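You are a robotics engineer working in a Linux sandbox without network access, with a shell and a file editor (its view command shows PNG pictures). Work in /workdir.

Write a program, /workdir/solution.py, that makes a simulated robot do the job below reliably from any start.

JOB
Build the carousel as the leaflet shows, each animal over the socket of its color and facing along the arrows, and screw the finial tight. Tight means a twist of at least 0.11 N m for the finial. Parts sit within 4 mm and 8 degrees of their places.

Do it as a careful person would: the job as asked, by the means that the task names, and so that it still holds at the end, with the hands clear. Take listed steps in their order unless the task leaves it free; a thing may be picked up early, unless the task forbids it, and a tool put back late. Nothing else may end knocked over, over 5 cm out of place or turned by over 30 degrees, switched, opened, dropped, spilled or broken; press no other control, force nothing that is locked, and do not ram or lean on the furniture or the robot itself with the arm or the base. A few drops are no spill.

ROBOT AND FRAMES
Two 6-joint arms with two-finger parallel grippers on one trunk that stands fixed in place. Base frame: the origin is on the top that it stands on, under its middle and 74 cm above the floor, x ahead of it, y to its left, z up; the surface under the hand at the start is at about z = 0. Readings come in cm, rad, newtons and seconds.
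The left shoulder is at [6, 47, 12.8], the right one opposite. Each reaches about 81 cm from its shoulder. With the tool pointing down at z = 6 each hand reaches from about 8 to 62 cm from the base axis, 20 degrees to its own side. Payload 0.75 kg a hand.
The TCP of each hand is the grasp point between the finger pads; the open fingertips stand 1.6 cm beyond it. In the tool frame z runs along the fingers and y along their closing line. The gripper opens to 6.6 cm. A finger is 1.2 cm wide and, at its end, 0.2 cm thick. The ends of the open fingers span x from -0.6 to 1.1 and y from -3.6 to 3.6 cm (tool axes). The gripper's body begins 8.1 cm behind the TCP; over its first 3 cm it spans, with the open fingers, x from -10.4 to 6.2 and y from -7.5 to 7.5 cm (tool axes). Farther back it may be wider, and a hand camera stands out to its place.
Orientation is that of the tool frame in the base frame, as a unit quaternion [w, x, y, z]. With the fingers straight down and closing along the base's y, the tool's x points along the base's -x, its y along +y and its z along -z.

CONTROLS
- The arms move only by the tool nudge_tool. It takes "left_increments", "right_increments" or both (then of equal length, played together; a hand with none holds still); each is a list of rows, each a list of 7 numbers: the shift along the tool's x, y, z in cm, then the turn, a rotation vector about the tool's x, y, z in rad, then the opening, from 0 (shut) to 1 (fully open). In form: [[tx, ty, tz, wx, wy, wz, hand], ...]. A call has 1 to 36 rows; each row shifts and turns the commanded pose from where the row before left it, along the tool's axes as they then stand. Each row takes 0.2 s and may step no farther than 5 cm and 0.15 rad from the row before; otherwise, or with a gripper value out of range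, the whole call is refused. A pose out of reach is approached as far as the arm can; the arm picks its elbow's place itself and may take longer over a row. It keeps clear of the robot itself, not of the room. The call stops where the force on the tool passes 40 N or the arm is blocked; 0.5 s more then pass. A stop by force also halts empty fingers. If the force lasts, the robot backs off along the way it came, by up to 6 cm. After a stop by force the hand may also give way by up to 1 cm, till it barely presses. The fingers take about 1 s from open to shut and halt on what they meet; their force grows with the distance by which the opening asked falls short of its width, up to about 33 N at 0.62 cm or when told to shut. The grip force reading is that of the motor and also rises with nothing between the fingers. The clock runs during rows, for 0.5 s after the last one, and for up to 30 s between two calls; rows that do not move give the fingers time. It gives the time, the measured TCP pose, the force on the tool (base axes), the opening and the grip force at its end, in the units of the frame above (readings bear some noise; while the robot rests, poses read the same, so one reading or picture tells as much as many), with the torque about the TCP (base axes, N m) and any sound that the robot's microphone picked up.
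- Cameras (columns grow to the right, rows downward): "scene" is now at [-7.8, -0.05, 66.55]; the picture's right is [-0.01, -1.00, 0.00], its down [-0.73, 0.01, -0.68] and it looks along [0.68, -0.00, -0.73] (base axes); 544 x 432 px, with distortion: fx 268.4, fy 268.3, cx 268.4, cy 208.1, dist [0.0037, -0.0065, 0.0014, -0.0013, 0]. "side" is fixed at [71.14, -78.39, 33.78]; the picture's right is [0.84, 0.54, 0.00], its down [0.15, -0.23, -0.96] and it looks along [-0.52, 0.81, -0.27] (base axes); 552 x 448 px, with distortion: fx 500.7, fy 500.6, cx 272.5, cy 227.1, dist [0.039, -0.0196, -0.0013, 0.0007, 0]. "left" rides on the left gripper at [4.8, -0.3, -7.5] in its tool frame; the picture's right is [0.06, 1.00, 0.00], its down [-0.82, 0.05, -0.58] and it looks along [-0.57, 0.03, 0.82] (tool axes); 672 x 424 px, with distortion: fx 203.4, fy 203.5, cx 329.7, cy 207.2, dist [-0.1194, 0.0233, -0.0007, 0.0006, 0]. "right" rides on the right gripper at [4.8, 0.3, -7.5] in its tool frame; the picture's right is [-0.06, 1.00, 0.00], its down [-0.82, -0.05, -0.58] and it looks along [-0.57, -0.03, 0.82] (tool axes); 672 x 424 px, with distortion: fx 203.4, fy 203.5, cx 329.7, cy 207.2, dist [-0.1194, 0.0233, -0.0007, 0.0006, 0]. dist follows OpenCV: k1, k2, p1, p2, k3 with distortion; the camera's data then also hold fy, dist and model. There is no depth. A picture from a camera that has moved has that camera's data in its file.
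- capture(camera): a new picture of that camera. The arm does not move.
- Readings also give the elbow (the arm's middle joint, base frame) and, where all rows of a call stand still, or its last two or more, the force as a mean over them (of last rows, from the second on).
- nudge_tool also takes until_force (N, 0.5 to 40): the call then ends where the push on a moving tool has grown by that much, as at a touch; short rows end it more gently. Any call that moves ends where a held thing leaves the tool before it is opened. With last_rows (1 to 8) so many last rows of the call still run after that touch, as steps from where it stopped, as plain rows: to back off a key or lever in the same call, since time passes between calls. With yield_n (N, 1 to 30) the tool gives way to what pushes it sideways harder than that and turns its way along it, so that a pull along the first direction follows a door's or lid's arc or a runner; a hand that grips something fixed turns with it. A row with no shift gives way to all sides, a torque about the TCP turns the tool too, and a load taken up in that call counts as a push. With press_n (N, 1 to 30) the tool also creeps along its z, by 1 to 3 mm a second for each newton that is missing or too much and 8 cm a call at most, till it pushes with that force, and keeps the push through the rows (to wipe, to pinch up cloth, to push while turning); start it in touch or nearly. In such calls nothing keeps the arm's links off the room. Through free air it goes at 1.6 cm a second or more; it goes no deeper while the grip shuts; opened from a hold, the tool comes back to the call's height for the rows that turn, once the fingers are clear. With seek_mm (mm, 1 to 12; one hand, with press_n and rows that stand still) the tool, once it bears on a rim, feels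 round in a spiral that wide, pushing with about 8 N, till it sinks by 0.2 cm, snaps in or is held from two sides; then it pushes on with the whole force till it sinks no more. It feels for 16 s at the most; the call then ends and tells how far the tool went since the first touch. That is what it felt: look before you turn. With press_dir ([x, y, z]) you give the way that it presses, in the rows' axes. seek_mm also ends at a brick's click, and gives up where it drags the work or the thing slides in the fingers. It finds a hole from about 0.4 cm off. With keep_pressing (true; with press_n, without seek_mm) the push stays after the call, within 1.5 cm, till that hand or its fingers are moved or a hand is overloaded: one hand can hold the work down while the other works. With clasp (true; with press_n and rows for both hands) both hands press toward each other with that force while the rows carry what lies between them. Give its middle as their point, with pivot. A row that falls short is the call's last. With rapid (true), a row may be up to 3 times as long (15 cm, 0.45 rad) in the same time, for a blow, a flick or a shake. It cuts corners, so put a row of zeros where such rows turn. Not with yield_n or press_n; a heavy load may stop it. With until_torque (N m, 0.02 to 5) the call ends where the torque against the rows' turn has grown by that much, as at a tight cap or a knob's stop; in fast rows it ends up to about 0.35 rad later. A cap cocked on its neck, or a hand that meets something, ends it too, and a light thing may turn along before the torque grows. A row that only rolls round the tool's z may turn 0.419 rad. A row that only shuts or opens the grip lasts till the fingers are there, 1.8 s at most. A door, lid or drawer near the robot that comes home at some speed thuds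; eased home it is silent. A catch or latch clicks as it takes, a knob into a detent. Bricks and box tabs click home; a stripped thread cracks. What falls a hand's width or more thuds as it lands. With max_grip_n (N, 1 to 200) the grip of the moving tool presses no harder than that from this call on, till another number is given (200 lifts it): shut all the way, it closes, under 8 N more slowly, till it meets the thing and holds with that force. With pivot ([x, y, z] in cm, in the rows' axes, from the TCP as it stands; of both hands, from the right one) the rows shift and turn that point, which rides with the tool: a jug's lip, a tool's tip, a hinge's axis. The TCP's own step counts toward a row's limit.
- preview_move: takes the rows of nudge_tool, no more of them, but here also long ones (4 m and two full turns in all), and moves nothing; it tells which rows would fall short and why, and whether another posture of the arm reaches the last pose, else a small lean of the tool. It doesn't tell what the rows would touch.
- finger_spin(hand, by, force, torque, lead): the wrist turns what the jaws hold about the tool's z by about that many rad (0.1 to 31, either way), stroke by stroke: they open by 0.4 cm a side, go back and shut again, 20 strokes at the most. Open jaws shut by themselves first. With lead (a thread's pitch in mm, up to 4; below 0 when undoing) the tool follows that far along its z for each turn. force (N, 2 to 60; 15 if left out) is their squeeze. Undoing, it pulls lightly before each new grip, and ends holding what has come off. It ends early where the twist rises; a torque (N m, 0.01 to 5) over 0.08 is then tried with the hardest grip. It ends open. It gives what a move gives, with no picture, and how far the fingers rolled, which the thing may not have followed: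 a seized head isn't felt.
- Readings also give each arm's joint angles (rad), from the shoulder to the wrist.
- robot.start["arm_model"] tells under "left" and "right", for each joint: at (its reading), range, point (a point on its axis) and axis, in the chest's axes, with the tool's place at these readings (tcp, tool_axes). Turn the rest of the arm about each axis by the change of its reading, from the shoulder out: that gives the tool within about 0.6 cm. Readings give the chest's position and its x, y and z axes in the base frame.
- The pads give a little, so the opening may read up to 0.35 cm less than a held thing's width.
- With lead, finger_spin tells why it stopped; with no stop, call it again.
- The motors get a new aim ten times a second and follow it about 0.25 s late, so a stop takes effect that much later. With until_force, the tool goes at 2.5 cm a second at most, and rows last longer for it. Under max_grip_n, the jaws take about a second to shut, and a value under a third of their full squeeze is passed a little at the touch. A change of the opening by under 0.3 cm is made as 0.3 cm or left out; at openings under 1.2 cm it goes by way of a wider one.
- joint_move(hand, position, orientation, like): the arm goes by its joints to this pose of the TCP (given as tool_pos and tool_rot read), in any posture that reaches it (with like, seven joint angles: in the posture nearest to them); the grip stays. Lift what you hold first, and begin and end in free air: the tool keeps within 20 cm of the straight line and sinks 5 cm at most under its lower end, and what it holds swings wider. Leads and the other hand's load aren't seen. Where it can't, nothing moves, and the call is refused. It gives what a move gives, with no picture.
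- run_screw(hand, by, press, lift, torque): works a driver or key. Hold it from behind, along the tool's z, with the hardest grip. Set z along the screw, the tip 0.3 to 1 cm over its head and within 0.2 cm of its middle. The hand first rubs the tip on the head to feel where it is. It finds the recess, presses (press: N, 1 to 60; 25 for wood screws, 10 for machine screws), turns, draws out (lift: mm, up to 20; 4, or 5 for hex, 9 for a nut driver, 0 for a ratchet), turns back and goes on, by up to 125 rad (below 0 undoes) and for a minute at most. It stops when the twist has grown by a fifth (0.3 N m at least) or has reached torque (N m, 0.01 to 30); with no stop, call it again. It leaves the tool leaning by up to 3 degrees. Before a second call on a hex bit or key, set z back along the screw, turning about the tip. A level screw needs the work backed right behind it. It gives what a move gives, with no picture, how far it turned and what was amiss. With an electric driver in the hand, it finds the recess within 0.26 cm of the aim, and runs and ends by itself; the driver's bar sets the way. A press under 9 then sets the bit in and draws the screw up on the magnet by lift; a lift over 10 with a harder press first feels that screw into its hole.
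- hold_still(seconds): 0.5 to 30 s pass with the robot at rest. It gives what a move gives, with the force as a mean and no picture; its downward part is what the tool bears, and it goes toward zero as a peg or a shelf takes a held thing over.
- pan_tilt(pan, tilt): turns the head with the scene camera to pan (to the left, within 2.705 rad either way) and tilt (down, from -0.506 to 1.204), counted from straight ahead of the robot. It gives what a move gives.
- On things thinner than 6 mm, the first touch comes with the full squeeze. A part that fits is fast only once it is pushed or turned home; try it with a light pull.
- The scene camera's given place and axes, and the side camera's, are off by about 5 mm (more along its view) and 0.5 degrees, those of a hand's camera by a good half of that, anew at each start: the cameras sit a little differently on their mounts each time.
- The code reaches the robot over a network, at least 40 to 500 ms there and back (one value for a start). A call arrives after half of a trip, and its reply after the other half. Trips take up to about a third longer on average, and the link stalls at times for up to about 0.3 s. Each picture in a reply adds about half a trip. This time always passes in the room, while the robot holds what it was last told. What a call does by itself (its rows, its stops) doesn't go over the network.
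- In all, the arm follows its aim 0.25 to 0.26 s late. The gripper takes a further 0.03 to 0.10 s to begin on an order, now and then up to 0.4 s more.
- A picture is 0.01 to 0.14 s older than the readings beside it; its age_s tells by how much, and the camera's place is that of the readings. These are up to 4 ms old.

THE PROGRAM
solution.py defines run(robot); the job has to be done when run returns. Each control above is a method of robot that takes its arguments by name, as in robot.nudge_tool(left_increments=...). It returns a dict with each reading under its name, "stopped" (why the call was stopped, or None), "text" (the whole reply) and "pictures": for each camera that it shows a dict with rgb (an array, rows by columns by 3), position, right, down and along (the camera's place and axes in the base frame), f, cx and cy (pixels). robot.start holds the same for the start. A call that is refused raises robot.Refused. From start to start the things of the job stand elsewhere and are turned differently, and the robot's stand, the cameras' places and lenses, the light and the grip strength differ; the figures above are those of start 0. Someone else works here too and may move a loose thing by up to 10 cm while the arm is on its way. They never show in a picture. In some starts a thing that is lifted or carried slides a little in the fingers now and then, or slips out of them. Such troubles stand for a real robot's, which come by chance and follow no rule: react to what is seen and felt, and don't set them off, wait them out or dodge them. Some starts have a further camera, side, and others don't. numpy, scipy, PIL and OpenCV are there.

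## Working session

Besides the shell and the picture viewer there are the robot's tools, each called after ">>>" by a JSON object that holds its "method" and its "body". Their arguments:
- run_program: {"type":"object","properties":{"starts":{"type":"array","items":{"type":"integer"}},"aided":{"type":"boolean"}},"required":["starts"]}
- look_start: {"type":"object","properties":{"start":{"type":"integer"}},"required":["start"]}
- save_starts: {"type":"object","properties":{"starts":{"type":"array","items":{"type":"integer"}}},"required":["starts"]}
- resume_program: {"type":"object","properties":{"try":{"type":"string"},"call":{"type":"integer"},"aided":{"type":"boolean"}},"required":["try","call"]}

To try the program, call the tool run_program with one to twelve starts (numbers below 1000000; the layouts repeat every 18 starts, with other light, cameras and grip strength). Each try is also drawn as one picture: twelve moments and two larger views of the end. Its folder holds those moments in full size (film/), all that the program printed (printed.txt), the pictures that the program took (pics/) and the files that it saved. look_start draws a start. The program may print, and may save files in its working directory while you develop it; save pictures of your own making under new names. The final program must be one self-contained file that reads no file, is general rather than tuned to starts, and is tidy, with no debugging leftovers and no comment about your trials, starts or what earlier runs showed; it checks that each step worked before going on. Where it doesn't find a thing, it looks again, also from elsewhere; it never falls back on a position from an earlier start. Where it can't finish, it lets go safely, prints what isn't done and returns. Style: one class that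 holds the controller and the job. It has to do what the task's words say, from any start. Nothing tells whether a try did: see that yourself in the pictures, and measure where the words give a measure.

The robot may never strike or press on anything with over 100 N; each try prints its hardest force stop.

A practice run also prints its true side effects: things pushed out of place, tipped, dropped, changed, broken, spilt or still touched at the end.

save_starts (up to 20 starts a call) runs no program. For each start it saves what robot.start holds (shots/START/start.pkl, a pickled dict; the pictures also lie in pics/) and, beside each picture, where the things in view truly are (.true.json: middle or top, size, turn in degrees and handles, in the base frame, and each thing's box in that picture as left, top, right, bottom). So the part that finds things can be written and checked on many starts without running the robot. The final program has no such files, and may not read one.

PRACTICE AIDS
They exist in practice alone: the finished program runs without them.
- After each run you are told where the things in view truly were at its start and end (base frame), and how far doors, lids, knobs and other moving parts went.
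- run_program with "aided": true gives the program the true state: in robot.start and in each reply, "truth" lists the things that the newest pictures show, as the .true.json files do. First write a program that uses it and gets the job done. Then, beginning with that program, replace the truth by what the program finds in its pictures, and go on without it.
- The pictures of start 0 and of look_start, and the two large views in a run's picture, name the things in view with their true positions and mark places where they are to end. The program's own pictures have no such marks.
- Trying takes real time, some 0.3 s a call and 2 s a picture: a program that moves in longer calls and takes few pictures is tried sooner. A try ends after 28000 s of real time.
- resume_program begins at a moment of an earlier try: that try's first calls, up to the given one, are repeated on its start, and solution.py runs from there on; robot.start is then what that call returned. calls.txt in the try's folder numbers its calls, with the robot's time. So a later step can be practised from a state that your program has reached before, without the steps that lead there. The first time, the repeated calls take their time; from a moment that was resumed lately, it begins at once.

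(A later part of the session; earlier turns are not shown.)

```bash
cd /workdir && cat src/c_vision.py
```

```text
# -------------------------------------------------------------------- vision

# hue, half its range, least saturation, least brightness
PAINTS = {"purple": (270, 26, 0.28, 0.10), "blue": (219, 16, 0.42, 0.14), "teal": (182, 20, 0.38, 0.13),
          "green": (125, 32, 0.28, 0.10), "yellow": (48, 15, 0.52, 0.20), "orange": (23, 11, 0.58, 0.22),
          "red": (0, 13, 0.48, 0.15), "pink": (332, 19, 0.30, 0.22), "wood": (35, 13, 0.32, 0.25)}
BOARD_COLOR = np.array([0.38, 0.405, 0.435])


def ramp(value):
    return np.clip(0.5 + value, 0, 1)


def picture_pose(picture):
    left, _, right = np.linalg.svd(np.stack([picture["right"], picture["down"], picture["along"]], 1))
    pose = shift(picture["position"])
    pose[:3, :3] = left @ right
    return pose


def make_view(picture, pose, gain):
    """A white-balanced picture with its camera's pose; `free` marks the pixels that nothing hides."""
    rgb = picture["rgb"] / np.float32(255)
    rgb *= np.float32(gain) + rgb ** 3 * np.float32(gain.mean() - gain)  # highlights carry less of the cast
    return SimpleNamespace(rgb=rgb, hsv=cv2.cvtColor(cv2.GaussianBlur(rgb, (0, 0), 0.6), cv2.COLOR_RGB2HSV),
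                           picture=picture, pose=pose, free=np.ones(rgb.shape[:2], bool), paints={},
                           focal=np.array([picture["f"], picture.get("fy", picture["f"])]),
                           middle=np.array([picture["cx"], picture["cy"]]),
                           lens=np.array(picture.get("dist", np.zeros(5)), float))


def pixels(view, points):
    """Where points given in the camera's axes show in the picture."""
    depth = np.maximum(points[..., 2], 1e-3)
    x, y = points[..., 0] / depth, points[..., 1] / depth
    k1, k2, p1, p2, k3 = view.lens
    square = np.minimum(x * x + y * y, 6)
    scale = 1 + square * (k1 + square * (k2 + square * k3))
    return view.middle + view.focal * np.stack([x * scale + 2 * p1 * x * y + p2 * (square + 2 * x * x),
                                                y * scale + 2 * p2 * x * y + p1 * (square + 2 * y * y)], -1)


def project(view, points):
    return pixels(view, carry(inverse(view.pose), points))


def sight(view, spots):
    """Lines of sight through pixels, in the camera's axes and at depth one."""
    flat = ((np.asarray(spots, float) - view.middle) / view.focal).reshape(-1, 1, 2)
    flat = cv2.undistortPointsIter(flat, np.eye(3), view.lens, None, None, (3, 30, 1e-9))[:, 0]
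    return np.c_[flat, np.ones(len(flat))]


def ground(view, spots, height):
    """The points at a height that show in these pixels."""
    rays, eye = sight(view, spots) @ view.pose[:3, :3].T, view.pose[:3, 3]
    return eye + rays * (height - eye[2]) / np.minimum(rays[:, 2:], -1e-3)


def paint_map(view, paint):
    """How much each pixel looks like a paint, from 0 to 1."""
    if paint not in view.paints:
        hue, saturation, value = np.moveaxis(view.hsv, 2, 0)
        if paint == "board":
            match = ramp((view.rgb[..., 2] - view.rgb[..., 0]) / (value + 0.05) / 0.08) * ramp((0.42 - saturation) / 0.1)
        elif paint == "white":
            match = ramp((value - 0.5) / 0.15) * ramp((0.16 - saturation) / 0.08)
        elif paint == "striped":
            match = np.maximum(paint_map(view, "red"), paint_map(view, "white"))
        else:
            middle, span, vivid, bright = PAINTS[paint]
            match = (ramp((span - np.abs((hue - middle + 180) % 360 - 180)) / 6)
                     * ramp((saturation - vivid) / 0.12) * ramp((value - bright) / 0.08))
        view.paints[paint] = match.astype(np.float32)
    return view.paints[paint]


def read_mask(mask, spots, border=4):
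    """A mask's values at pixels; false near and beyond the picture's border."""
    spots = np.rint(spots)
    inside = np.all((spots >= border) & (spots < np.array(mask.shape[::-1]) - border), -1)
    inside[inside] = mask[spots[inside][:, 1].astype(int), spots[inside][:, 0].astype(int)] > 0
    return inside


def widen(mask, reach):
    disc = cv2.getStructuringElement(cv2.MORPH_ELLIPSE, (2 * reach + 1, 2 * reach + 1))
    return cv2.dilate(mask.astype(np.uint8), disc) > 0


def outline(view, corners, spacing):
    """Points along the outline of a convex piece, and the outline's direction at each, in the camera's axes."""
    ahead = corners[corners[:, 2] > 0.3]
    if len(ahead) < 3:
        return np.zeros((0, 3)), np.zeros((0, 3))
    starts = ahead[cv2.convexHull(np.float32(ahead[:, :2] / ahead[:, 2:]), returnPoints=False)[:, 0]]
    ends = np.roll(starts, -1, 0)
    spans = np.minimum(length(pixels(view, ends) - pixels(view, starts)), 900) + 1e-6
    bounds = np.r_[0, np.cumsum(spans)]
    count = int(np.clip(bounds[-1] / spacing, 10, 300))
    marks = (np.arange(count) + 0.5) / count * bounds[-1]
    edge = np.searchsorted(bounds, marks) - 1
    share = (marks - bounds[edge]) / spans[edge]
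    share = share * starts[edge, 2] / (share * starts[edge, 2] + (1 - share) * ends[edge, 2])
    along = (ends - starts)[edge]
    return starts[edge] + share[:, None] * along, unit(along)


def fill(mask, spots):
    if len(spots):
        cv2.fillPoly(mask, [np.int32(np.clip(spots, -4000, 4000) * 8)], 1, shift=3)


def silhouette(view, pieces, pose):
    """The pixels that convex pieces at a pose cover."""
    mask = np.zeros(view.free.shape, np.uint8)
    seen = inverse(view.pose) @ pose
    for corners in pieces:
        fill(mask, pixels(view, outline(view, carry(seen, corners), 2)[0]))
    return mask > 0


def find_edges(view, spots, normals, paint, reach):
    """How far along each normal the paint ends, in pixels, and whether such an edge was found."""
    steps = np.arange(-reach - 3, reach + 3.1, 0.5)
    grid = np.float32(spots[:, None] + steps[:, None] * normals[:, None])
    colors = cv2.remap(view.rgb, grid, None, cv2.INTER_CUBIC)
    middle = np.arange(6, len(steps) - 6)
    slope = length(colors[:, middle + 1] - colors[:, middle - 1])
    score = slope / (slope + 0.1) * np.exp(-0.5 * (steps[middle] / (reach + 1)) ** 2)
    if paint:
        match = cv2.remap(paint_map(view, paint), grid, None, cv2.INTER_LINEAR)
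        match = (match + np.roll(match, 1, 1) + np.roll(match, -1, 1)) / 3
        score *= match[:, middle - 3] * (1 - match[:, middle + 4])
    best = middle[score.argmax(1)]
    across = colors[np.arange(len(best))[:, None], best[:, None] + np.arange(-4, 5)]
    step = across[:, 0] - across[:, -1]
    contrast = np.sum(step ** 2, 1) + 1e-6
    cover = np.clip(np.sum((across - across[:, -1:]) * step[:, None], 2) / contrast[:, None], -0.2, 1.2)
    offsets = steps[best] - 2.25 + 0.5 * cover.sum(1)
    return offsets, (score.max(1) > 0.12) & (np.abs(offsets - steps[best]) < 1.1) & (contrast > 0.005)


def match_contour(view, shape, seen, reach):
    """Pairs points on a shape's contour with edges in the picture; `seen` is its pose in the camera's axes."""
    found, tried = [(np.zeros((0, 3)), np.zeros((0, 2)), np.zeros(0))], 0
    for paint, pieces in shape.coats.items():
        curves = [outline(view, carry(seen, corners), 3) for corners in pieces]
        points, along = (np.concatenate(c) for c in zip(*curves))
        spots = pixels(view, points)
        tangents = unit(pixels(view, points + 1e-3 * along) - spots)
        normals = np.stack([tangents[:, 1], -tangents[:, 0]], 1)
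        usable = read_mask(view.free, spots) & (length(points) < 2.4 * points[:, 2])
        if len(pieces) > 1:
            covered = np.zeros(view.free.shape, np.uint8)
            for curve, _ in curves:
                fill(covered, pixels(view, curve))
            usable &= ~read_mask(covered, spots + 1.8 * normals)
        if usable.any():
            points, spots, normals = points[usable], spots[usable], normals[usable]
            offsets, good = find_edges(view, spots, normals, paint, reach)
            found.append((carry(inverse(seen), points[good]), normals[good], (np.sum(spots * normals, 1) + offsets)[good]))
            tried += len(points)
    return *(np.concatenate(f) for f in zip(*found)), tried


def align(pairs, place, spread, reaches, start=None):
    """Fits parameters so that contours lie on the pictures' edges.

    `pairs` lists (view, shape); `place(parameters)` gives each shape's pose in its camera's axes;
    `spread` tells how far from zero each parameter is expected. Returns the parameters and the
    share of the visible contour that lies on an edge.
    """
    spread = np.asarray(spread, float)
    values = np.zeros(len(spread)) if start is None else np.array(start, float)
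    share = 0.0
    for reach in reaches:
        matches = [match_contour(view, shape, seen, reach) for (view, shape), seen in zip(pairs, place(values))]

        def misses(trial):
            return np.concatenate([np.sum(pixels(view, carry(seen, points)) * normals, 1) - edges
                                   for (view, _), seen, (points, normals, edges, _) in zip(pairs, place(trial), matches)])

        miss = misses(values)
        slopes = np.stack([(misses(values + 1e-4 * step) - miss) / 1e-4 for step in np.eye(len(values))], 1)
        for _ in range(3):
            weights = 1 / (1 + (4 * miss / reach) ** 2) / max(1, reach / 2)
            change = np.linalg.solve(slopes.T @ (slopes * weights[:, None]) + np.diag(spread ** -2),
                                     -slopes.T @ (miss * weights) - values / spread ** 2)
            values, miss = values + change, miss + slopes @ change
        share = np.sum(np.exp(-miss ** 2)) / max(12, sum(match[3] for match in matches))
    return values, share


def fit_pose(views, shape, pose, spread, reaches=(6, 4, 3, 2, 2), pivot=None):
    """Refines a shape's pose; `spread` holds shifts along, then turns about the axes of `pivot`."""
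    pivot = shift(spot_of(pose, shape.middle)) if pivot is None else pivot
    eyes, local = [inverse(view.pose) @ pivot for view in views], inverse(pivot) @ pose

    def place(step):
        moved = twist(step) @ local
        return [eye @ moved for eye in eyes]

    step, share = align([(view, shape) for view in views], place, spread, reaches)
    return pivot @ twist(step) @ local, share


def find_blobs(view, paint, least, allowed=True, bridge=0):
    """Masks of the connected patches of a paint, largest first; gaps up to twice `bridge` are closed."""
    painted = ~widen(~widen((paint_map(view, paint) > 0.5) & allowed, int(bridge)), int(bridge))
    count, labels, stats, _ = cv2.connectedComponentsWithStats(np.uint8(painted & view.free & allowed))
    areas = stats[:, cv2.CC_STAT_AREA]
    return [labels == k for k in sorted(range(1, count), key=lambda k: -areas[k])[:12] if areas[k] >= least]


def centroid(mask):
    return np.argwhere(mask).mean(0)[::-1]


def nearest_blob(view, paint, spot, size):
    """The patch of a paint that best passes for a thing of a size near a spot, or None."""
    scale = view.focal[0] / length(spot - view.pose[:3, 3])
    middle = project(view, [spot])[0]
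    blobs = [(length(centroid(blob) - middle) / scale + 0.5 * abs(np.log(blob.sum() / (size * scale) ** 2)), k, blob)
             for k, blob in enumerate(find_blobs(view, paint, 0.12 * (size * scale) ** 2, bridge=size * scale / 25))]
    return min(blobs)[2] if blobs and min(blobs)[0] < 3.5 + size / 4 else None


def tangent_planes(view, blob):
    """Planes through the camera that touch a patch all round, as normals and offsets."""
    rim = np.argwhere(widen(blob, 1) & ~blob)[:, ::-1]
    rays = unit(sight(view, rim) @ view.pose[:3, :3].T)
    middle = unit(rays.mean(0))
    across = unit(np.cross(middle, view.pose[:3, 1]))
    ways = carry(turn(Z, np.arange(24) * 15 * DEG), [(1, 0, 0)])[:, 0, :2] @ np.array([across, np.cross(middle, across)])
    reaches = rays @ ways.T / (rays @ middle)[:, None]
    normals = unit(ways - (reaches.max(0) - 0.5 / view.focal[0])[:, None] * middle)
    normals = normals[read_mask(view.free, rim[reaches.argmax(0)])]
    return normals, normals @ view.pose[:3, 3]


def attitudes(shape):
    """Orientations that cover all the ways in which a part may stand, lie or lean."""
    if shape.radius > 5:
        return np.eye(4)[None]
    rings = [(lean, max(1, round(np.sin(lean * DEG) * 28))) for lean in range(0, 91 if shape.two_ended else 181, 15)]
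    axes = np.concatenate([turn(Z, np.arange(count) * 2 * np.pi / count) @ turn(Y, lean * DEG) for lean, count in rings])
    spins = turn(Z, np.arange(1 if shape.rounded else 24) * 15 * DEG)
    return (axes[:, None] @ spins).reshape(-1, 4, 4)


def agreement(views, blobs, shape, pose):
    """How well a shape's silhouettes match the patches, from 0 to 1."""
    shares = []
    for view, blob in zip(views, blobs):
        drawn = silhouette(view, shape.pieces, pose) & view.free
        patch = np.zeros(blob.shape, np.uint8)
        cv2.drawContours(patch, cv2.findContours(np.uint8(blob), cv2.RETR_EXTERNAL, cv2.CHAIN_APPROX_SIMPLE)[0], -1, 1, -1)
        shares.append(np.sum(drawn & (patch > 0)) / np.sum(drawn | (patch > 0)))
    return np.mean(shares)


def coverage(view, shape, pose):
    """The share of a shape's silhouette that is in plain view, and the share of that which bears its paints."""
    drawn = silhouette(view, shape.pieces, pose)
    visible = drawn & view.free
    painted = np.max([paint_map(view, paint)[visible] for paint in shape.coats], 0)
    return visible.sum() / max(1, drawn.sum()), painted.sum() / max(1, visible.sum())


def turn_to_sockets(views, pose):
    """Turns the platform's pose until its sockets lie on their colors."""
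    poses = pose @ turn(Z, np.arange(180) * 2 * DEG)
    votes = np.zeros(len(poses))
    for view, paint in product(views, SOCKET_PAINTS):
        spots = carry(poses, lathe([(0.7, SOCKET_TOP)], socket_spot(paint), 8))
        votes += read_mask(paint_map(view, paint) > 0.5, project(view, spots)).sum(1)
    return poses[votes.argmax()]


def locate(views, shape, spot):
    """A part's pose near a spot, in whatever attitude, and how well it explains the views (0 to 1)."""
    size = np.prod(np.ptp(shape.corners, axis=0)) ** (1 / 3) if shape.radius < 5 else 1.4 * shape.radius
    found = [(view, nearest_blob(view, shape.patch, spot, size)) for view in views]
    views, blobs = [view for view, blob in found if blob is not None], [blob for _, blob in found if blob is not None]
    if len(views) < 2:
        return None, 0.0
    normals, offsets = (np.concatenate(part) for part in zip(*map(tangent_planes, views, blobs)))
    if len(normals) < 16:
        return None, 0.0
    turned = attitudes(shape)
    goals = offsets - np.array([(corners @ normals.T).max(0) for corners in carry(turned, shape.corners - shape.middle)])
    weights = np.ones(goals.shape)
    for _ in range(4):
        weighted = weights[..., None] * normals
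        middles = np.linalg.solve(np.swapaxes(weighted, 1, 2) @ normals + 1e-3 * np.eye(3),
                                  (np.sum(weighted * goals[..., None], 1) + 1e-3 * spot)[..., None])[..., 0]
        weights = 1 / (1 + ((middles @ normals.T - goals) / 0.15) ** 2)
    misfit, best = -np.log(weights).mean(1), (None, 0.0)
    for _ in range(4 if shape.rounded else 10):
        k = misfit.argmin()
        if np.isinf(misfit[k]):
            break
        pose = shift(middles[k]) @ turned[k] @ shift(-shape.middle)
        if shape is PLATFORM:
            pose = turn_to_sockets(views, pose)
        pose, share = fit_pose(views, shape, pose, [0.5] * 3 + [0.3] * 3, (6, 4, 3, 2, 2))
        fit = coverage(views[0], shape, pose)[1] if shape.radius > 5 else agreement(views, blobs, shape, pose)
        best = max(best, (pose, (fit + share) / 2), key=lambda option: option[1])
        likeness = np.einsum("nij,ij->nj", turned[:, :3, :3], turned[k, :3, :3])
        misfit[(likeness[:, 2] if shape.rounded else likeness.min(1)) > np.cos(25 * DEG)] = np.inf
    return best


def settle(views, shape, pose):
    """Takes a part that nearly stands or lies flat to do so, where the views bear that out."""
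    middle, ways = spot_of(pose, shape.middle), pose[:3, :3].T
    ups = [ways[2], -ways[2], *([unit(UP - ways[2] * ways[2, 2])] if shape.rounded else [ways[1], -ways[1]])]
    up = max(ups, key=lambda way: way[2])
    if up[2] < np.cos(9 * DEG):
        return pose
    level = shift(middle) @ twist(np.r_[0, 0, 0, np.cross(up, UP)]) @ shift(-middle) @ pose
    level, share = fit_pose(views, shape, level, [0.3, 0.3, 0.3, 1e-4, 1e-4, 0.2], (3, 2, 2))
    return level if share > 0.85 * fit_pose(views, shape, pose, [1e-4] * 6, (2,))[1] else pose
```

```bash
cd /workdir && cat src/d_motion.py
```

```text
# ---------------------------------------------------------------- the builder

PLAY = np.array([0.0035, 0.013, 0.008, 0.006, 0.006, 0.006])
PARKED = np.array([0.0, -0.75, 2.15, 0.0, 1.3, 0.0])
# target on the board (y toward the arm's side), azimuth from the arm's own (toward its side), tilt, roll
CALIBRATION_VIEWS = (((4, 33), 0, 5, 0), ((4, 28), 0, 25, 80), ((0, 0), 0, 15, 0), ((0, 0), 0, 35, 90),
                     ((0, 0), 25, 40, 180), ((0, 0), -25, 40, 180), ((0, 0), 0, 30, -90), ((-6, 14), 0, 0, -40))


class Setback(Exception):
    """A step went wrong in a way that a fresh look and another try may mend."""


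class CarouselBuilder:
    """Holds the arms' controller, what is known of the scene, and the job."""

    def __init__(self, robot):
        self.robot = robot
        self.arms = [SimpleNamespace(name=name, side=side, shoulder=shift([6, 47 * side, 12.8]), base=None,
                                     offsets=np.zeros(6), mount=CAMERA_MOUNT[name], gain=np.ones(3), opening=WIDEST,
                                     sag=np.array([0, 0, 0.01, 0, 0, 0]), load=None, parked=False)
                     for name, side in (("left", 1), ("right", -1))]
        self.read(robot.start)
        for arm in self.arms:
            arm.base, arm.command = arm.shoulder, arm.reading
        self.fixtures, self.things = [], []
        self.head_gain, self.to_world = np.ones(3), np.eye(4)

    # ---- moving the arms

    def read(self, reply):
        for arm in self.arms:
            w, x, y, z = reply[arm.name + "_tool_rot"]
            pose = shift(reply[arm.name + "_tool_pos"])
            pose[:3, :3] = Rotation.from_quat([x, y, z, w]).as_matrix()
            arm.reading = backward(inverse(arm.shoulder) @ pose)
            arm.joints = arm.reading + arm.offsets
            arm.width = reply[arm.name + "_width"]
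        return reply

    @staticmethod
    def tool(arm, joints=None):
        return arm.base @ forward(arm.joints if joints is None else joints)

    @staticmethod
    def solve(arm, poses):
        """Joint angles for tool poses, and how far each stays within the arm's limits (below 0: outside)."""
        local = inverse(arm.base) @ poses
        joints = backward(local)
        joints[..., 5] = wrap(joints[..., 5] - arm.offsets[5]) + arm.offsets[5]
        read = joints - arm.offsets
        room = np.minimum(read - LOWEST, HIGHEST - read).min(-1)
        room = np.minimum(room, (read[..., 2] - UPPER_BEND - 0.2) / 2)
        return joints, np.minimum(room, (WRIST_REACH - length(spot_of(local, -HAND * UP))) / 10)

    def drive(self, arm, commands, speed, rests=0, **options):
        """Sends joint commands as rows of tool steps, at most `speed` cm each."""
        corners = np.vstack([arm.command, commands])
        marks = np.linspace(0, len(corners) - 1, 40 * len(corners))
        dense = np.stack([np.interp(marks, np.arange(len(corners)), column) for column in corners.T], 1)
        poses = forward(dense)
        turns = np.arccos(np.clip((np.einsum("nij,nij->n", poses[1:, :3, :3], poses[:-1, :3, :3]) - 1) / 2, -1, 1))
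        effort = np.max([length(np.diff(poses[:, :3, 3], axis=0)) / speed, turns / min(0.14, 0.07 * speed),
                         np.abs(np.diff(dense, axis=0)).max(1) / 0.16], 0)
        effort = np.r_[0, np.cumsum(effort + 1e-9)]
        marks = np.linspace(0, effort[-1], int(effort[-1]) + 2)
        waypoints = np.stack([np.interp(marks, effort, column) for column in dense.T], 1)
        self.play(arm, np.vstack([waypoints[1:], np.tile(corners[-1], (rests, 1))]), **options)

    def play(self, arm, commands, **options):
        """Sends joint commands, one a row."""
        arm.parked = False
        for first in range(0, len(commands), 36):
            poses = forward(np.vstack([arm.command, commands[first:first + 36]]))
            rows = [[*map(float, untwist(step)), float(arm.opening / WIDEST)] for step in inverse(poses[:-1]) @ poses[1:]]
            reply = self.read(self.robot.nudge_tool(**{arm.name + "_increments": rows}, **options))
            arm.command = commands[first + len(rows) - 1]
            if reply["stopped"] or np.abs(wrap(arm.reading - arm.command)).max() > 0.15:
                arm.command = arm.reading
                raise Setback(f"the {arm.name} arm stopped: {reply['stopped']}")

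    def glide(self, arm, path, speed=1.0, rests=0, free=True):
        """Follows joint angles, leading each joint by its play; in free air, also learns how the joints sag."""
        reached, command, ways, commands = arm.joints, arm.command, np.zeros(6), []
        for goal in np.atleast_2d(path):
            moving = np.abs(goal - reached) > 0.0012
            ways = np.where(moving, np.sign(goal - reached), ways)
            command = np.where(moving, goal - arm.offsets - arm.sag + ways * PLAY, command)
            reached = np.where(moving, goal, reached)
            commands.append(np.clip(command, LOWEST, HIGHEST))
        self.drive(arm, commands, speed, rests)
        if free:
            sag = np.clip(arm.reading - arm.command + ways * PLAY, -0.04, 0.04)
            arm.sag = np.where(ways != 0, sag, arm.sag)

    def line(self, arm, goal, start=None):
        """Joint angles along the tool's straight way to a pose."""
        start = self.tool(arm) if start is None else start
        step = untwist(inverse(start) @ goal)
        count = int(length(step[:3]) / 1.5 + length(step[3:]) / 0.1) + 1
        path = self.solve(arm, np.array([start @ twist(step * k / count) for k in range(1, count + 1)]))[0]
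        path[:, 5] = np.unwrap(np.r_[arm.joints[5], path[:, 5]])[1:]
        return path

    def slide(self, arm, goal, speed=1.0, tolerance=None):
        """Moves straight to a pose; with a tolerance, corrects until the tool is read there."""
        self.glide(arm, self.line(arm, goal), speed)
        for _ in range(4 if tolerance else 0):
            if length(self.tool(arm)[:3, 3] - goal[:3, 3]) < tolerance:
                break
            self.glide(arm, self.line(arm, goal)[-1])

    def grip(self, arm, opening, **options):
        arm.opening = float(np.clip(opening, 0, WIDEST))
        self.play(arm, np.tile(arm.command, (2, 1)), **options)

    # ---- keeping clear

    def solids(self, without=()):
        result = list(self.fixtures)
        for thing in self.things:
            if not any(thing is other for other in without):
                result += [solid(piece, thing.shape.rounded, thing.pose) for piece in thing.shape.pieces]
        return result

    def clearance(self, arm, joints, balls, solids):
        return self.gaps(arm, joints, balls, solids).min(-1)

    def gaps(self, arm, joints, balls, solids):
        """How far the forearm, and balls that ride with the tool, stay from the solids."""
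        poses = self.tool(arm, joints)
        elbow = spot_of(arm.base @ turn(Z, joints[..., 0]) @ turn(Y, joints[..., 1]), UPPER_ARM)
        wrist = spot_of(poses, -HAND * UP)
        forearm = wrist[..., None, :] + np.linspace(0.1, 0.7, 6)[:, None] * (elbow - wrist)[..., None, :]
        points = np.concatenate([carry(poses, balls[:, :3]), forearm], -2)
        return distance(solids, points) - np.r_[balls[:, 3], np.full(6, 4.0)]

    def bulk(self, arm):
        """Balls that cover the gripper and what it holds."""
        if arm.load is None:
            return hand_balls(max(arm.opening, arm.width))
        shape = arm.load.shape
        points = np.concatenate([shape.middle + (shape.corners[::2] - shape.middle) * scale for scale in (1, 0.66, 0.33)])
        return np.vstack([hand_balls(arm.width), np.c_[carry(arm.hold, points), np.full(len(points), 0.1)]])

    def raised(self, arm, joints, rise, radius):
        """Joint angles that lift the tool and draw the wrist in, turning the tool as little as can be."""
        now, height = unbend(joints)
        height = min(height + rise, 50)
        inward = now - min(now, radius, np.sqrt((WRIST_REACH - 1) ** 2 - height ** 2))
        step = spot_of(turn(Z, joints[0]), (-inward, 0, height - unbend(joints)[1]))
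        result = joints + wrap(backward(shift(step) @ forward(joints)) - joints)
        return np.clip(result, LOWEST + arm.offsets + 0.03, HIGHEST + arm.offsets - 0.03)

    def travel(self, arm, goal, margin=2.0, tolerance=None):
        """Goes to joint angles by the lowest way that keeps a margin from everything."""
        for other in self.arms:
            if other is not arm and not other.parked:
                self.park(other)
        self.cross(arm, goal, margin)
        if tolerance and length(self.tool(arm)[:3, 3] - self.tool(arm, goal)[:3, 3]) > tolerance:
            self.slide(arm, self.tool(arm, goal), tolerance=tolerance)

    def cross(self, arm, goal, margin):
        balls, solids, ends = self.bulk(arm), self.solids([arm.load]), (arm.joints, goal)
        gaps = self.clearance(arm, np.array(ends), balls, solids)
        tips = self.tool(arm, np.array(ends))[:, :3, 3]
        best = (-np.inf, None)
        for level, radius in ((0, 60), (10, 60), (16, 60), (24, 60), (29, 60), (24, 36), (34, 40), (40, 26)):
            way = [[self.raised(arm, end, max(0, level - tip[2]) * share, 60 + (radius - 60) * (share > 1 - 1e-6))
                    for share in (0.25, 0.5, 0.75, 1)] for end, tip in zip(ends, tips)]
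            corners = [ends[0], *way[0], *way[1][::-1], goal] if level else ends
            path = np.concatenate([np.linspace(a, b, int(np.abs(b - a) @ [40, 40, 35, 12, 14, 8]) + 2)[1:]
                                   for a, b in zip(corners, corners[1:])])
            away = length(self.tool(arm, path)[:, None, :3, 3] - tips)
            needed = np.minimum(margin, (gaps - 0.25 + 0.12 * away).min(1))
            spare = (self.clearance(arm, path, balls, solids) - needed).min()
            best = max(best, (spare, path), key=lambda option: option[0])
            if spare >= 0:
                break
        self.glide(arm, best[1], speed=3.0 if arm.load else 4.0)

    def park(self, arm):
        self.cross(arm, PARKED, 3.0)
        arm.parked = True

    # ---- calibration

    def look(self, arm):
        picture = self.robot.capture(camera=arm.name)["pictures"][arm.name]
        reading = backward(inverse(arm.shoulder) @ picture_pose(picture) @ inverse(CAMERA_MOUNT[arm.name]))
        return self.hand_view(arm, picture, reading, arm.width)

    def hand_view(self, arm, picture, reading, width):
        tool = self.tool(arm, reading + arm.offsets)
        view = make_view(picture, tool @ arm.mount, arm.gain)
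        view.tool, view.reading = tool, reading
        view.fingers = silhouette(view, finger_pieces(width), tool)
        view.free = ~widen(view.fingers, 7)
        return view

    def viewpoint(self, arm, target, attitude, span, angle=14 * DEG):
        """Tool poses that show a target just beyond the fingertips, `span` from the camera."""
        ahead = arm.mount[:3, 3] + span * np.array([-np.sin(angle), 0, np.cos(angle)])
        return shift(target) @ attitude @ shift(-ahead)

    def bearing(self, arm, spot):
        return heading(np.asarray(spot)[..., :2] - arm.base[:2, 3])

    def find_board(self):
        """Finds the work board with the head camera and makes it the world's frame."""
        for pan, tilt in ((0, 1.0), (0, 0.8), (0.4, 0.9), (-0.4, 0.9)):
            self.robot.pan_tilt(pan=pan, tilt=tilt)
            picture = self.robot.capture(camera="scene")["pictures"]["scene"]
            view = make_view(picture, picture_pose(picture), np.ones(3))
            for blob in find_blobs(view, "purple", 600)[:3]:
                guess = shift(np.r_[ground(view, [centroid(blob)], 2.2)[0, :2], 0])
                self.head_gain = self.balance([view], guess)
                view = make_view(picture, view.pose, self.head_gain)
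                step, share = align([(view, BOARD), (view, BASE)],
                                    lambda x: [inverse(view.pose @ twist(x[3:])) @ guess @ twist([*x[:2], 0, 0, 0, x[2]])] * 2,
                                    [3, 3, 0.2] + [0.4] * 3 + [0.006] * 3, (16, 10, 6, 4, 3, 2))
                if share > 0.5:
                    return guess @ twist([*step[:2], 0, 0, 0, step[2]])
        raise Setback("the work board is not in view")

    @staticmethod
    def balance(views, board):
        """Color gains that give the board its own color."""
        samples = np.concatenate([view.picture["rgb"][silhouette(view, BOARD.pieces, board) & view.free][::7] for view in views])
        samples = samples[(np.ptp(samples, axis=1) < 0.4 * samples.max(1)) & (samples.max(1) < 185)]
        return BOARD_COLOR * 255 / np.median(samples, 0)

    def calibrate(self, arm):
        """Finds the joints' offsets and the camera's true mount from pictures of the board."""
        views = []
        for (x, y), azimuth, tilt, roll in CALIBRATION_VIEWS:
            target = (x, y * arm.side, BASE_TOP)
            attitude = aim(self.bearing(arm, target) + azimuth * DEG * arm.side, (tilt + np.arange(0, 25, 4)) * DEG, roll * DEG)
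            joints, room = self.solve(arm, self.viewpoint(arm, target, attitude, np.array(36 if y == 0 else 28)))
            usable = (room > 0.05) & (self.clearance(arm, joints, self.bulk(arm), self.solids()) > 4)
            if usable.any():
                self.travel(arm, joints[usable.argmax()], margin=5)
                views.append(self.look(arm))
        arm.gain = self.balance(views, np.eye(4))
        views = [self.hand_view(arm, view.picture, view.reading, arm.width) for view in views]
        readings, base = np.array([view.reading for view in views]), arm.base
        spread = np.r_[[0.04] * 6, 0.8, 0.8, 0.25, [0.002] * 3, [0.3] * 3, [0.006] * 3]

        def cameras(x):
            return base @ twist(x[6:12]) @ forward(readings + x[:6]) @ CAMERA_MOUNT[arm.name] @ twist(x[12:])

        values = np.zeros(len(spread))
        for _ in range(3):
            marks = {}
            for k, (view, camera) in enumerate(zip(views, cameras(values))):
                view.pose = camera
                expected, blobs = silhouette(view, BASE.pieces, np.eye(4)) & view.free, find_blobs(view, "purple", 2500)
                if blobs and 0.6 < blobs[0].sum() / max(1, expected.sum()) < 1.6:
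                    marks[k] = project(view, [BASE.middle])[0] + centroid(blobs[0]) - centroid(expected)
            if len(marks) < 3:
                raise Setback(f"the {arm.name} camera does not show the base")
            values = least_squares(lambda x: np.r_[x / spread, np.concatenate(
                [pixels(views[k], spot_of(inverse(cameras(x)[k]), BASE.middle)) - mark for k, mark in marks.items()]) / 3],
                values, loss="soft_l1").x
        values, share = align([(view, shape) for view in views for shape in (BOARD, BASE)],
                              lambda x: np.repeat(inverse(cameras(x)), 2, 0), spread, (14, 9, 6, 4, 3, 2, 2), values)
        if share < 0.45:
            raise Setback(f"the {arm.name} camera's pictures do not fit the board")
        arm.offsets, arm.base = values[:6], base @ twist(values[6:12])
        arm.mount, arm.joints = CAMERA_MOUNT[arm.name] @ twist(values[12:]), arm.reading + values[:6]
        return share

    def prepare(self):
        """Clears the view, finds the board and calibrates both arms."""
        for arm in self.arms:
            self.slide(arm, shift([-3, 0, 32 - self.tool(arm)[2, 3]]) @ self.tool(arm), speed=4)
            self.glide(arm, [np.r_[0, arm.joints[1:]], PARKED], speed=4)
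            arm.parked = True
        self.to_world = to_world = inverse(self.find_board())
        self.fixtures = FIXTURES + [solid(lathe([(6, 0), (6, 3)]), True, to_world),
                                    solid(block((-8, -3, 0), (3, 3, 70)), False, to_world)]
        for arm in self.arms:
            arm.base = to_world @ arm.shoulder
            self.fixtures.append(solid(lathe([(12, -12.8), (12, -10.5)]), True, arm.base))
            self.fixtures.append(solid(lathe([(7.5, -12.8), (7.5, 3)]), True, arm.base))
        for arm in self.arms:
            self.calibrate(arm)
```

```bash
cd /workdir && cat src/e_find.py dev/guard.py dev/harness.py dev/e2.py build.py replay.py dbg.py mont.py t9.py t12.py t13.py t10.py
```

```text
    # ---- finding the parts

    def note(self, shape, pose, sure):
        thing = SimpleNamespace(shape=shape, pose=pose, sure=sure, seated=False, area=0.0)
        self.things.append(thing)
        return thing

    def forget(self, thing):
        self.things = [other for other in self.things if other is not thing]

    def head_view(self):
        """A head picture, aligned with the board, with the arms and the leaflet masked."""
        picture = self.robot.capture(camera="scene")["pictures"]["scene"]
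        view = make_view(picture, self.to_world @ picture_pose(picture), self.head_gain)
        hidden = np.uint8(silhouette(view, [LEAFLET], np.eye(4)))
        for arm in self.arms:
            balls, tool = self.bulk(arm), self.tool(arm)
            elbow = spot_of(arm.base @ turn(Z, arm.joints[0]) @ turn(Y, arm.joints[1]), UPPER_ARM)
            links = np.r_[np.linspace(arm.base[:3, 3], elbow, 10), np.linspace(elbow, spot_of(tool, -HAND * UP), 10)]
            points = carry(inverse(view.pose), np.r_[carry(tool, balls[:, :3]), links])
            for point, radius in zip(points, np.r_[balls[:, 3], np.full(20, 4.0)] + 0.7):
                if point[2] > 10:
                    cv2.circle(hidden, np.int32(pixels(view, point)).tolist(), int(view.focal[0] * radius / point[2]), 1, -1)
        view.free = hidden == 0
        start = view.pose
        step, _ = align([(view, BOARD), (view, BASE)], lambda x: [inverse(start @ twist(x))] * 2,
                        [0.5] * 3 + [0.01] * 3, (8, 5, 3, 2))
        view.pose = start @ twist(step)
        return view

    def survey(self):
        """Forgets things that the head camera shows to be gone, and notes the patches that nothing explains."""
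        view = self.head_view()
        for thing in self.things:
            if not thing.seated and thing.shape is not POLE:
                visible, painted = coverage(view, thing.shape, thing.pose)
                if visible > 0.6 and (not thing.sure or painted < 0.35):
                    self.forget(thing)
        view.free &= silhouette(view, [carry(self.to_world, block((3, -54, 0), (63, 54, 0)))], np.eye(4))
        self.note_patches(view)

    def note_patches(self, view):
        """Notes a guess for each colored patch that no known thing explains."""
        scale = view.focal[0] / view.pose[2, 3]
        for shapes in ([PLATFORM], [CANOPY], *([s for s in SMALL_PARTS if s.patch == paint] for paint in PAINTS)):
            shapes = [shape for shape in shapes if self.wanted(shape)]
            if not shapes:
                continue
            paint, large = shapes[0].patch, shapes[0].radius > 5
            known = silhouette(view, BASE.pieces * (paint == "purple") + [
                carry(thing.pose, piece) for thing in self.things for coat, pieces in thing.shape.coats.items()
                for piece in pieces if paint in (coat, thing.shape.patch) or thing.shape.radius > 5 and not thing.sure], np.eye(4))
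            for blob in find_blobs(view, paint, (25 if large else 0.5) * scale ** 2, ~widen(known, int(0.7 * scale)), large * 1.5 * scale):
                rim = ground(view, np.argwhere(blob)[:, ::-1], 2.0)
                area = blob.sum() * (length(rim.mean(0) - view.pose[:3, 3]) / view.focal[0]) ** 2
                narrow, wide = sorted(cv2.minAreaRect(np.float32(rim[:, :2]))[1])
                if narrow > 11 and wide < 26 if large else 1 < area < 45:
                    shape = min(shapes, key=lambda s: abs(np.log(area / s.area)))
                    spot = (rim.min(0) + rim.max(0)) / 2
                    self.note(shape, shift([*spot[:2], self.floor(spot)]), False).area = area

    def wanted(self, shape):
        """Whether a part of this shape is not yet accounted for."""
        return sum(thing.shape is shape and thing.sure for thing in self.things) < shape.count

    @staticmethod
    def floor(spot):
        return BOARD_TOP * bool(np.all(np.abs(spot[:2] - BOARD.middle[:2]) < np.ptp(BOARD.corners[:, :2], axis=0) / 2))

    def mask(self, view, thing):
        """Masks what stands in front of a thing, and other things of its color."""
        eye, spot = view.pose[:3, 3], spot_of(thing.pose, thing.shape.middle)
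        pieces = BASE.pieces * (thing.shape.patch == "purple")
        for other in self.things:
            if other is not thing and other.sure:
                pieces += [carry(other.pose, piece) for paint, coat in other.shape.coats.items() for piece in coat
                           if thing.shape.patch in (paint, other.shape.patch)
                           or length(spot_of(other.pose, piece.mean(0)) - eye) < length(spot - eye) - 1.5]
        view.free &= ~widen(silhouette(view, pieces, np.eye(4)), 4)
        return view

    def vantage(self, arm, thing, taken):
        """Joint angles for a clear, slanting look at a thing from a side not yet taken, and their cost."""
        spot, solids = spot_of(thing.pose, thing.shape.middle), self.solids([thing])
        azimuths, tilts, rolls, spans = np.array(list(product(range(-90, 91, 15), (0, 15, 30, 45), (0, 90, 180, -90), (0, 5)))).T
        poses = self.viewpoint(arm, spot, aim(self.bearing(arm, spot) + azimuths * DEG, tilts * DEG, rolls * DEG),
                               (14 + 1.2 * max(thing.shape.radius, thing.shape.height / 2) + spans)[:, None])
        joints, room = self.solve(arm, poses)
        ways = unit((poses @ arm.mount)[:, :3, 3] - spot)
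        costs = np.abs(joints - arm.joints) @ [1, 1, 1, 0.3, 0.3, 0.25] + 3 * np.abs(np.arccos(ways[:, 2]) - 33 * DEG) + spans / 8
        for way in taken:
            costs += 8 * np.maximum(0, 45 * DEG - np.arccos(np.clip(ways @ way, -1, 1)))
        costs[room < 0.05] = np.inf
        order = np.argsort(costs)[:min(120, np.isfinite(costs).sum())]
        if not len(order):
            return np.inf, None, None
        lines = spot + ways[order, None] * np.arange(2.0, 14)[:, None]
        costs = costs[order] + 2.5 * np.maximum(0, 1.2 - distance(solids, lines).min(1))
        costs[self.clearance(arm, joints[order], self.bulk(arm), self.solids()) < 1.8] = np.inf
        return costs.min(), joints[order[costs.argmin()]], ways[order[costs.argmin()]]

    def examine(self, thing):
        """Looks at a thing closely to tell what it is and how it lies; forgets it if it is not there."""
        spot = spot_of(thing.pose, thing.shape.middle)
        arm = min(self.arms, key=lambda a: length(spot[:2] - a.base[:2, 3]) + 6 * a.parked)
        shapes = [thing.shape]
        if not thing.sure and thing.shape.radius < 5:
            shapes += [s for s in SMALL_PARTS if s.patch == thing.shape.patch and s is not thing.shape and self.wanted(s)]
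        views, taken, score = [], [], 0.0
        arm.opening = WIDEST
        for _ in range(4):
            cost, joints, way = self.vantage(arm, thing, taken)
            if np.isinf(cost):
                break
            self.travel(arm, joints)
            views.append(self.mask(self.look(arm), thing))
            taken.append(way)
            if len(views) > 1:
                shape, (pose, score) = max(((s, locate(views, s, spot)) for s in shapes), key=lambda option: option[1][1])
                if score > 0.75 or pose is None and len(views) > 2:
                    break
        if score < 0.55:
            self.forget(thing)
            return False
        thing.shape, thing.pose, thing.sure = shape, settle(views, shape, pose), True
        return True

import threading as _th, time as _tm, ctypes as _ct, os as _os
def guard(seconds):
    main=_th.get_ident(); t0=_tm.time()
    def watch():
        e=_th.Event(); e.wait(seconds)
        print('WATCHDOG',_tm.time()-t0,flush=True)
        _ct.pythonapi.PyThreadState_SetAsyncExc(_ct.c_ulong(main),_ct.py_object(KeyboardInterrupt))
        e.wait(60); _os._exit(1)
    _th.Thread(target=watch,daemon=True).start()

# ---- dev harness
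import pickle as _pk, traceback as _tb
np.set_printoptions(precision=2, suppress=True, linewidth=200)
class Tap:
    def __init__(s, r): s.r = r; s.log = []; s.start = r.start; s.Refused = r.Refused; s.last = r.start
    def __getattr__(s, a):
        def f(**k):
            try: x = getattr(s.r, a)(**k)
            except s.Refused as e:
                s.log.append((a, k, str(e))); print('REFUSED', a, e); raise
            y = dict(x); y['pictures'] = {n: {u: v for u, v in c.items() if u != 'rgb'} for n, c in x.get('pictures', {}).items()}
            s.log.append((a, k, y))
            if 'clock' in x and 'left_width' in x: s.last = x
            return x
        return f
def harness(robot, job, seconds):
    guard(seconds); t = Tap(robot)
    try: job(t)
    except BaseException: _tb.print_exc(file=__import__('sys').stdout)
    finally:
        if not hasattr(type(robot), 'offline'): _pk.dump((dict(robot.start, pictures={}), t.log), open('log.pkl', 'wb'))
        print('calls', len(t.log), 'clock', t.last.get('clock'), 'cpu', round(_tm.process_time()))
def job(r):
    b = CarouselBuilder(r)
    b.prepare(); b.park(b.arms[1]); b.survey()
    for t in b.things: print(t.shape.name, (inverse(b.to_world) @ t.pose)[:3, 3], round(t.area, 1))
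    todo = list(b.things); todo.sort(key=lambda t: t.pose[1, 3])
    for t in todo:
        spot = spot_of(t.pose, t.shape.middle)
        arm = min(b.arms, key=lambda a: length(spot[:2] - a.base[:2, 3]))
        taken = []
        for i in range(2 if t.shape.rounded and t.shape is not FINIAL and t.shape.radius < 5 else 4):
            cost, joints, way = b.vantage(arm, t, taken)
            if np.isinf(cost): print('no view', t.shape.name); break
            b.travel(arm, joints); v = b.look(arm); taken.append(way)
            if hasattr(b, 'seen'): b.seen.append((t, v))
    b.park(arm)
    return b
def run(robot): harness(robot, job, 900)
import sys,glob
core=''.join(open(f).read() for f in sorted(glob.glob('src/[a-y]_*.py')))
if len(sys.argv)>1:
    open('solution.py','w').write(core+'\n'+open('dev/guard.py').read()+open('dev/harness.py').read()+open(sys.argv[1]).read())
else:
    open('solution.py','w').write(core+open('src/z_run.py').read())
"""Offline robots: Replay(run folder) feeds recorded replies; Ideal(start) moves perfectly and shows the start's pictures."""
import pickle,glob,cv2,numpy as np,json
from scipy.spatial.transform import Rotation as Rot
class Replay:
    offline=True
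    class Refused(Exception): pass
    def __init__(s,d):
        s.d=d; s.start,s.log=pickle.load(open(d+'/log.pkl','rb')); s.i=0; s.files=sorted(f for f in glob.glob(d+'/pics/*.png') if '/000_' not in f); s.files.sort(key=lambda f:int(f.split('/')[-1].split('_')[0])); s.k=0
    def __getattr__(s,a):
        def f(**k):
            if s.i>=len(s.log): raise KeyboardInterrupt('end of log')
            n,kk,x=s.log[s.i]
            if n!=a: raise KeyboardInterrupt('log differs at %d: %s vs %s'%(s.i,n,a))
            s.i+=1
            if isinstance(x,str): raise s.Refused(x)
            x=dict(x); P={}
            for c,p in x['pictures'].items():
                P[c]=dict(p,rgb=cv2.imread(s.files[s.k])[...,::-1].copy()); assert c in s.files[s.k]; s.k+=1
            x['pictures']=P
            return x
        return f
class Ideal:
    offline=True
    class Refused(Exception): pass
    def __init__(s,k):
        s.start=pickle.load(open(f'shots/{k}/start.pkl','rb')); s.now=dict(s.start); s.rows=0
        s.start['truth']=json.load(open(f'shots/{k}/pics/000_scene.true.json'))['things']
    def nudge_tool(s,**k):
        s.now=dict(s.now)
        for h in('left','right'):
            rows=k.get(h+'_increments')
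            if not rows: continue
            assert 1<=len(rows)<=36
            q=s.now[h+'_tool_rot']; R=Rot.from_quat([*q[1:],q[0]]); p=np.array(s.now[h+'_tool_pos'])
            for r in rows:
                assert np.linalg.norm(r[:3])<=5 and np.linalg.norm(r[3:6])<=.15 and 0<=r[6]<=1,r
                p=p+R.apply(r[:3]); R=R*Rot.from_rotvec(r[3:6]); s.rows+=1
            q=R.as_quat(); s.now[h+'_tool_pos']=list(p); s.now[h+'_tool_rot']=[q[3],*q[:3]]; s.now[h+'_width']=r[6]*6.6
        return s.now
    def __getattr__(s,a): return lambda **k: s.now
from mont import mont
import cv2,numpy as np
import solution as S
def show(view,items,centre=None,half=70,scale=4):
    """items: (pieces, pose, colour)"""
    im=(np.clip(view.rgb,0,1)**.8*255).astype(np.uint8)[...,::-1]
    if centre is None: x0=y0=0; x1,y1=im.shape[1],im.shape[0]
    else:
        c=np.int32(np.clip(centre,half,np.array(im.shape[1::-1])-half)); x0,y0=c-half; x1,y1=c+half
    im=cv2.resize(im[y0:y1,x0:x1],None,fx=scale,fy=scale,interpolation=cv2.INTER_CUBIC)
    for pieces,pose,col in items:
        for p in pieces:
            u=S.pixels(view,S.outline(view,S.carry(S.inverse(view.pose)@pose,p),2)[0])
            for a in (u-[x0,y0]+.5)*scale-.5:
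                if np.all(np.abs(a)<5000): cv2.circle(im,tuple(np.int32(np.rint(a)).tolist()),1 if scale>2 else 0,col,-1)
    return im
import sys,cv2,numpy as np
def mont(ims,cols,out,scale=1):
    h=max(i.shape[0] for i in ims); w=max(i.shape[1] for i in ims)
    rows=(len(ims)+cols-1)//cols
    M=np.zeros((rows*h,cols*w,3),np.uint8)
    for k,i in enumerate(ims):
        M[(k//cols)*h:(k//cols)*h+i.shape[0],(k%cols)*w:(k%cols)*w+i.shape[1]]=i
    if scale!=1: M=cv2.resize(M,None,fx=scale,fy=scale,interpolation=cv2.INTER_CUBIC)
    cv2.imwrite(out,M)
from solution import *
from replay import *
import collections
for k in range(18):
    r=Ideal(k); b=CarouselBuilder(r); W=inverse(b.find_board()); b.to_world=W
    for arm in b.arms: arm.base=W@arm.shoulder
    b.survey(); print(k,dict(collections.Counter(t.shape.patch+('L' if t.shape.radius>5 else '') for t in b.things)))
r=Ideal(6); CarouselBuilder.calibrate=lambda s,a:None; job(r)
from solution import *
from replay import *
import io,contextlib
D={}
for k in (6,13,4):
    CarouselBuilder.seen=[]; I=CarouselBuilder.survey; B=[]
    CarouselBuilder.survey=lambda s:(B.append(s),I(s))
    try:
        with contextlib.redirect_stdout(io.StringIO()): job(Replay(f'runs/008_start{k}'))
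    except BaseException as e: print(e)
    CarouselBuilder.survey=I; b=B[0]; out=[]
    for t in b.things:
        vs=[v for u,v in b.seen if u is t]
        if vs: out.append((t.shape.name,spot_of(t.pose,t.shape.middle),[(v.picture,v.pose,v.tool,(b.arms[0] if abs(v.picture['position'][1]-47)<abs(v.picture['position'][1]+47) else b.arms[1]).gain,v.free) for v in vs]))
    D[k]=(b.to_world,out)
pickle.dump(D,open('v/looks.pkl','wb'))
from solution import *
from dbg import *
import pickle,sys,time
D=pickle.load(open('v/looks.pkl','rb'))
ALL={s.name:s for s in SMALL_PARTS+(PLATFORM,CANOPY)}
def views(vs):
    o=[]
    for p,pose,tool,gain,free in vs:
        v=make_view(p,pose,gain); v.free=free; v.tool=tool; o.append(v)
    return o
if __name__=='__main__':
  ims=[]
  for k in D:
    W,out=D[k]
    for n,spot,vs in out:
        V=views(vs); s0=ALL[n]; t=time.time()
        res=[(s,*locate(V[:2],s,spot)) for s in ALL.values() if s.patch==s0.patch and (s.radius>5)==(s0.radius>5)]
        res.sort(key=lambda r:-r[2]); s,pose,sc=res[0]
        if pose is None: print(k,n,'none'); continue
        p2,sh=fit_pose(V,s,pose,[.5]*3+[.3]*3)
        print(k,s.name,[round(r[2],2) for r in res],spot_of(inverse(W)@pose,s.middle),'lean %.0f yaw %.0f'%(lean_of(pose)/DEG,heading(pose[:3,0])/DEG),'all views: d',untwist(inverse(pose)@p2)*[10,10,10,57,57,57],'%.2f %.1fs'%(sh,time.time()-t))
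        if s.name in sys.argv[1:]: ims+=[show(v,[(s.pieces,p2,(255,255,255))],project(v,[spot_of(p2,s.middle)])[0],50,4) for v in V]
  if ims: mont(ims,4,'v/a.png',1)
from solution import *
from replay import *
from dbg import *
ims=[]
for k in (0,3,6,13):
    r=Replay(f'runs/007_start{k}'); b=CarouselBuilder(r); V=[]
    L=b.look
    def look(arm): v=L(arm); V.append((arm,v)); return v
    b.look=look; b.prepare()
    for arm,v in (V[2],V[10]):
        v=b.hand_view(arm,v.picture,v.reading,6.6)
        im=show(v,[(finger_pieces(6.6)[-4:],v.tool,(0,255,0)),(BASE.pieces+MAST.pieces,np.eye(4),(0,0,255))],scale=3)
        ims.append(im[300:800,550:1450])
        if k==0 and arm.side==1: cv2.imwrite('v/b.png',show(v,[(finger_pieces(6.6),v.tool,(0,255,0)),(BASE.pieces+MAST.pieces+BOARD.pieces+[block(-f.half,f.half)+f.pose[:3,3] for f in FIXTURES[3:5]],np.eye(4),(0,0,255))],scale=2))
mont(ims,2,'v/a.png',.9)
```

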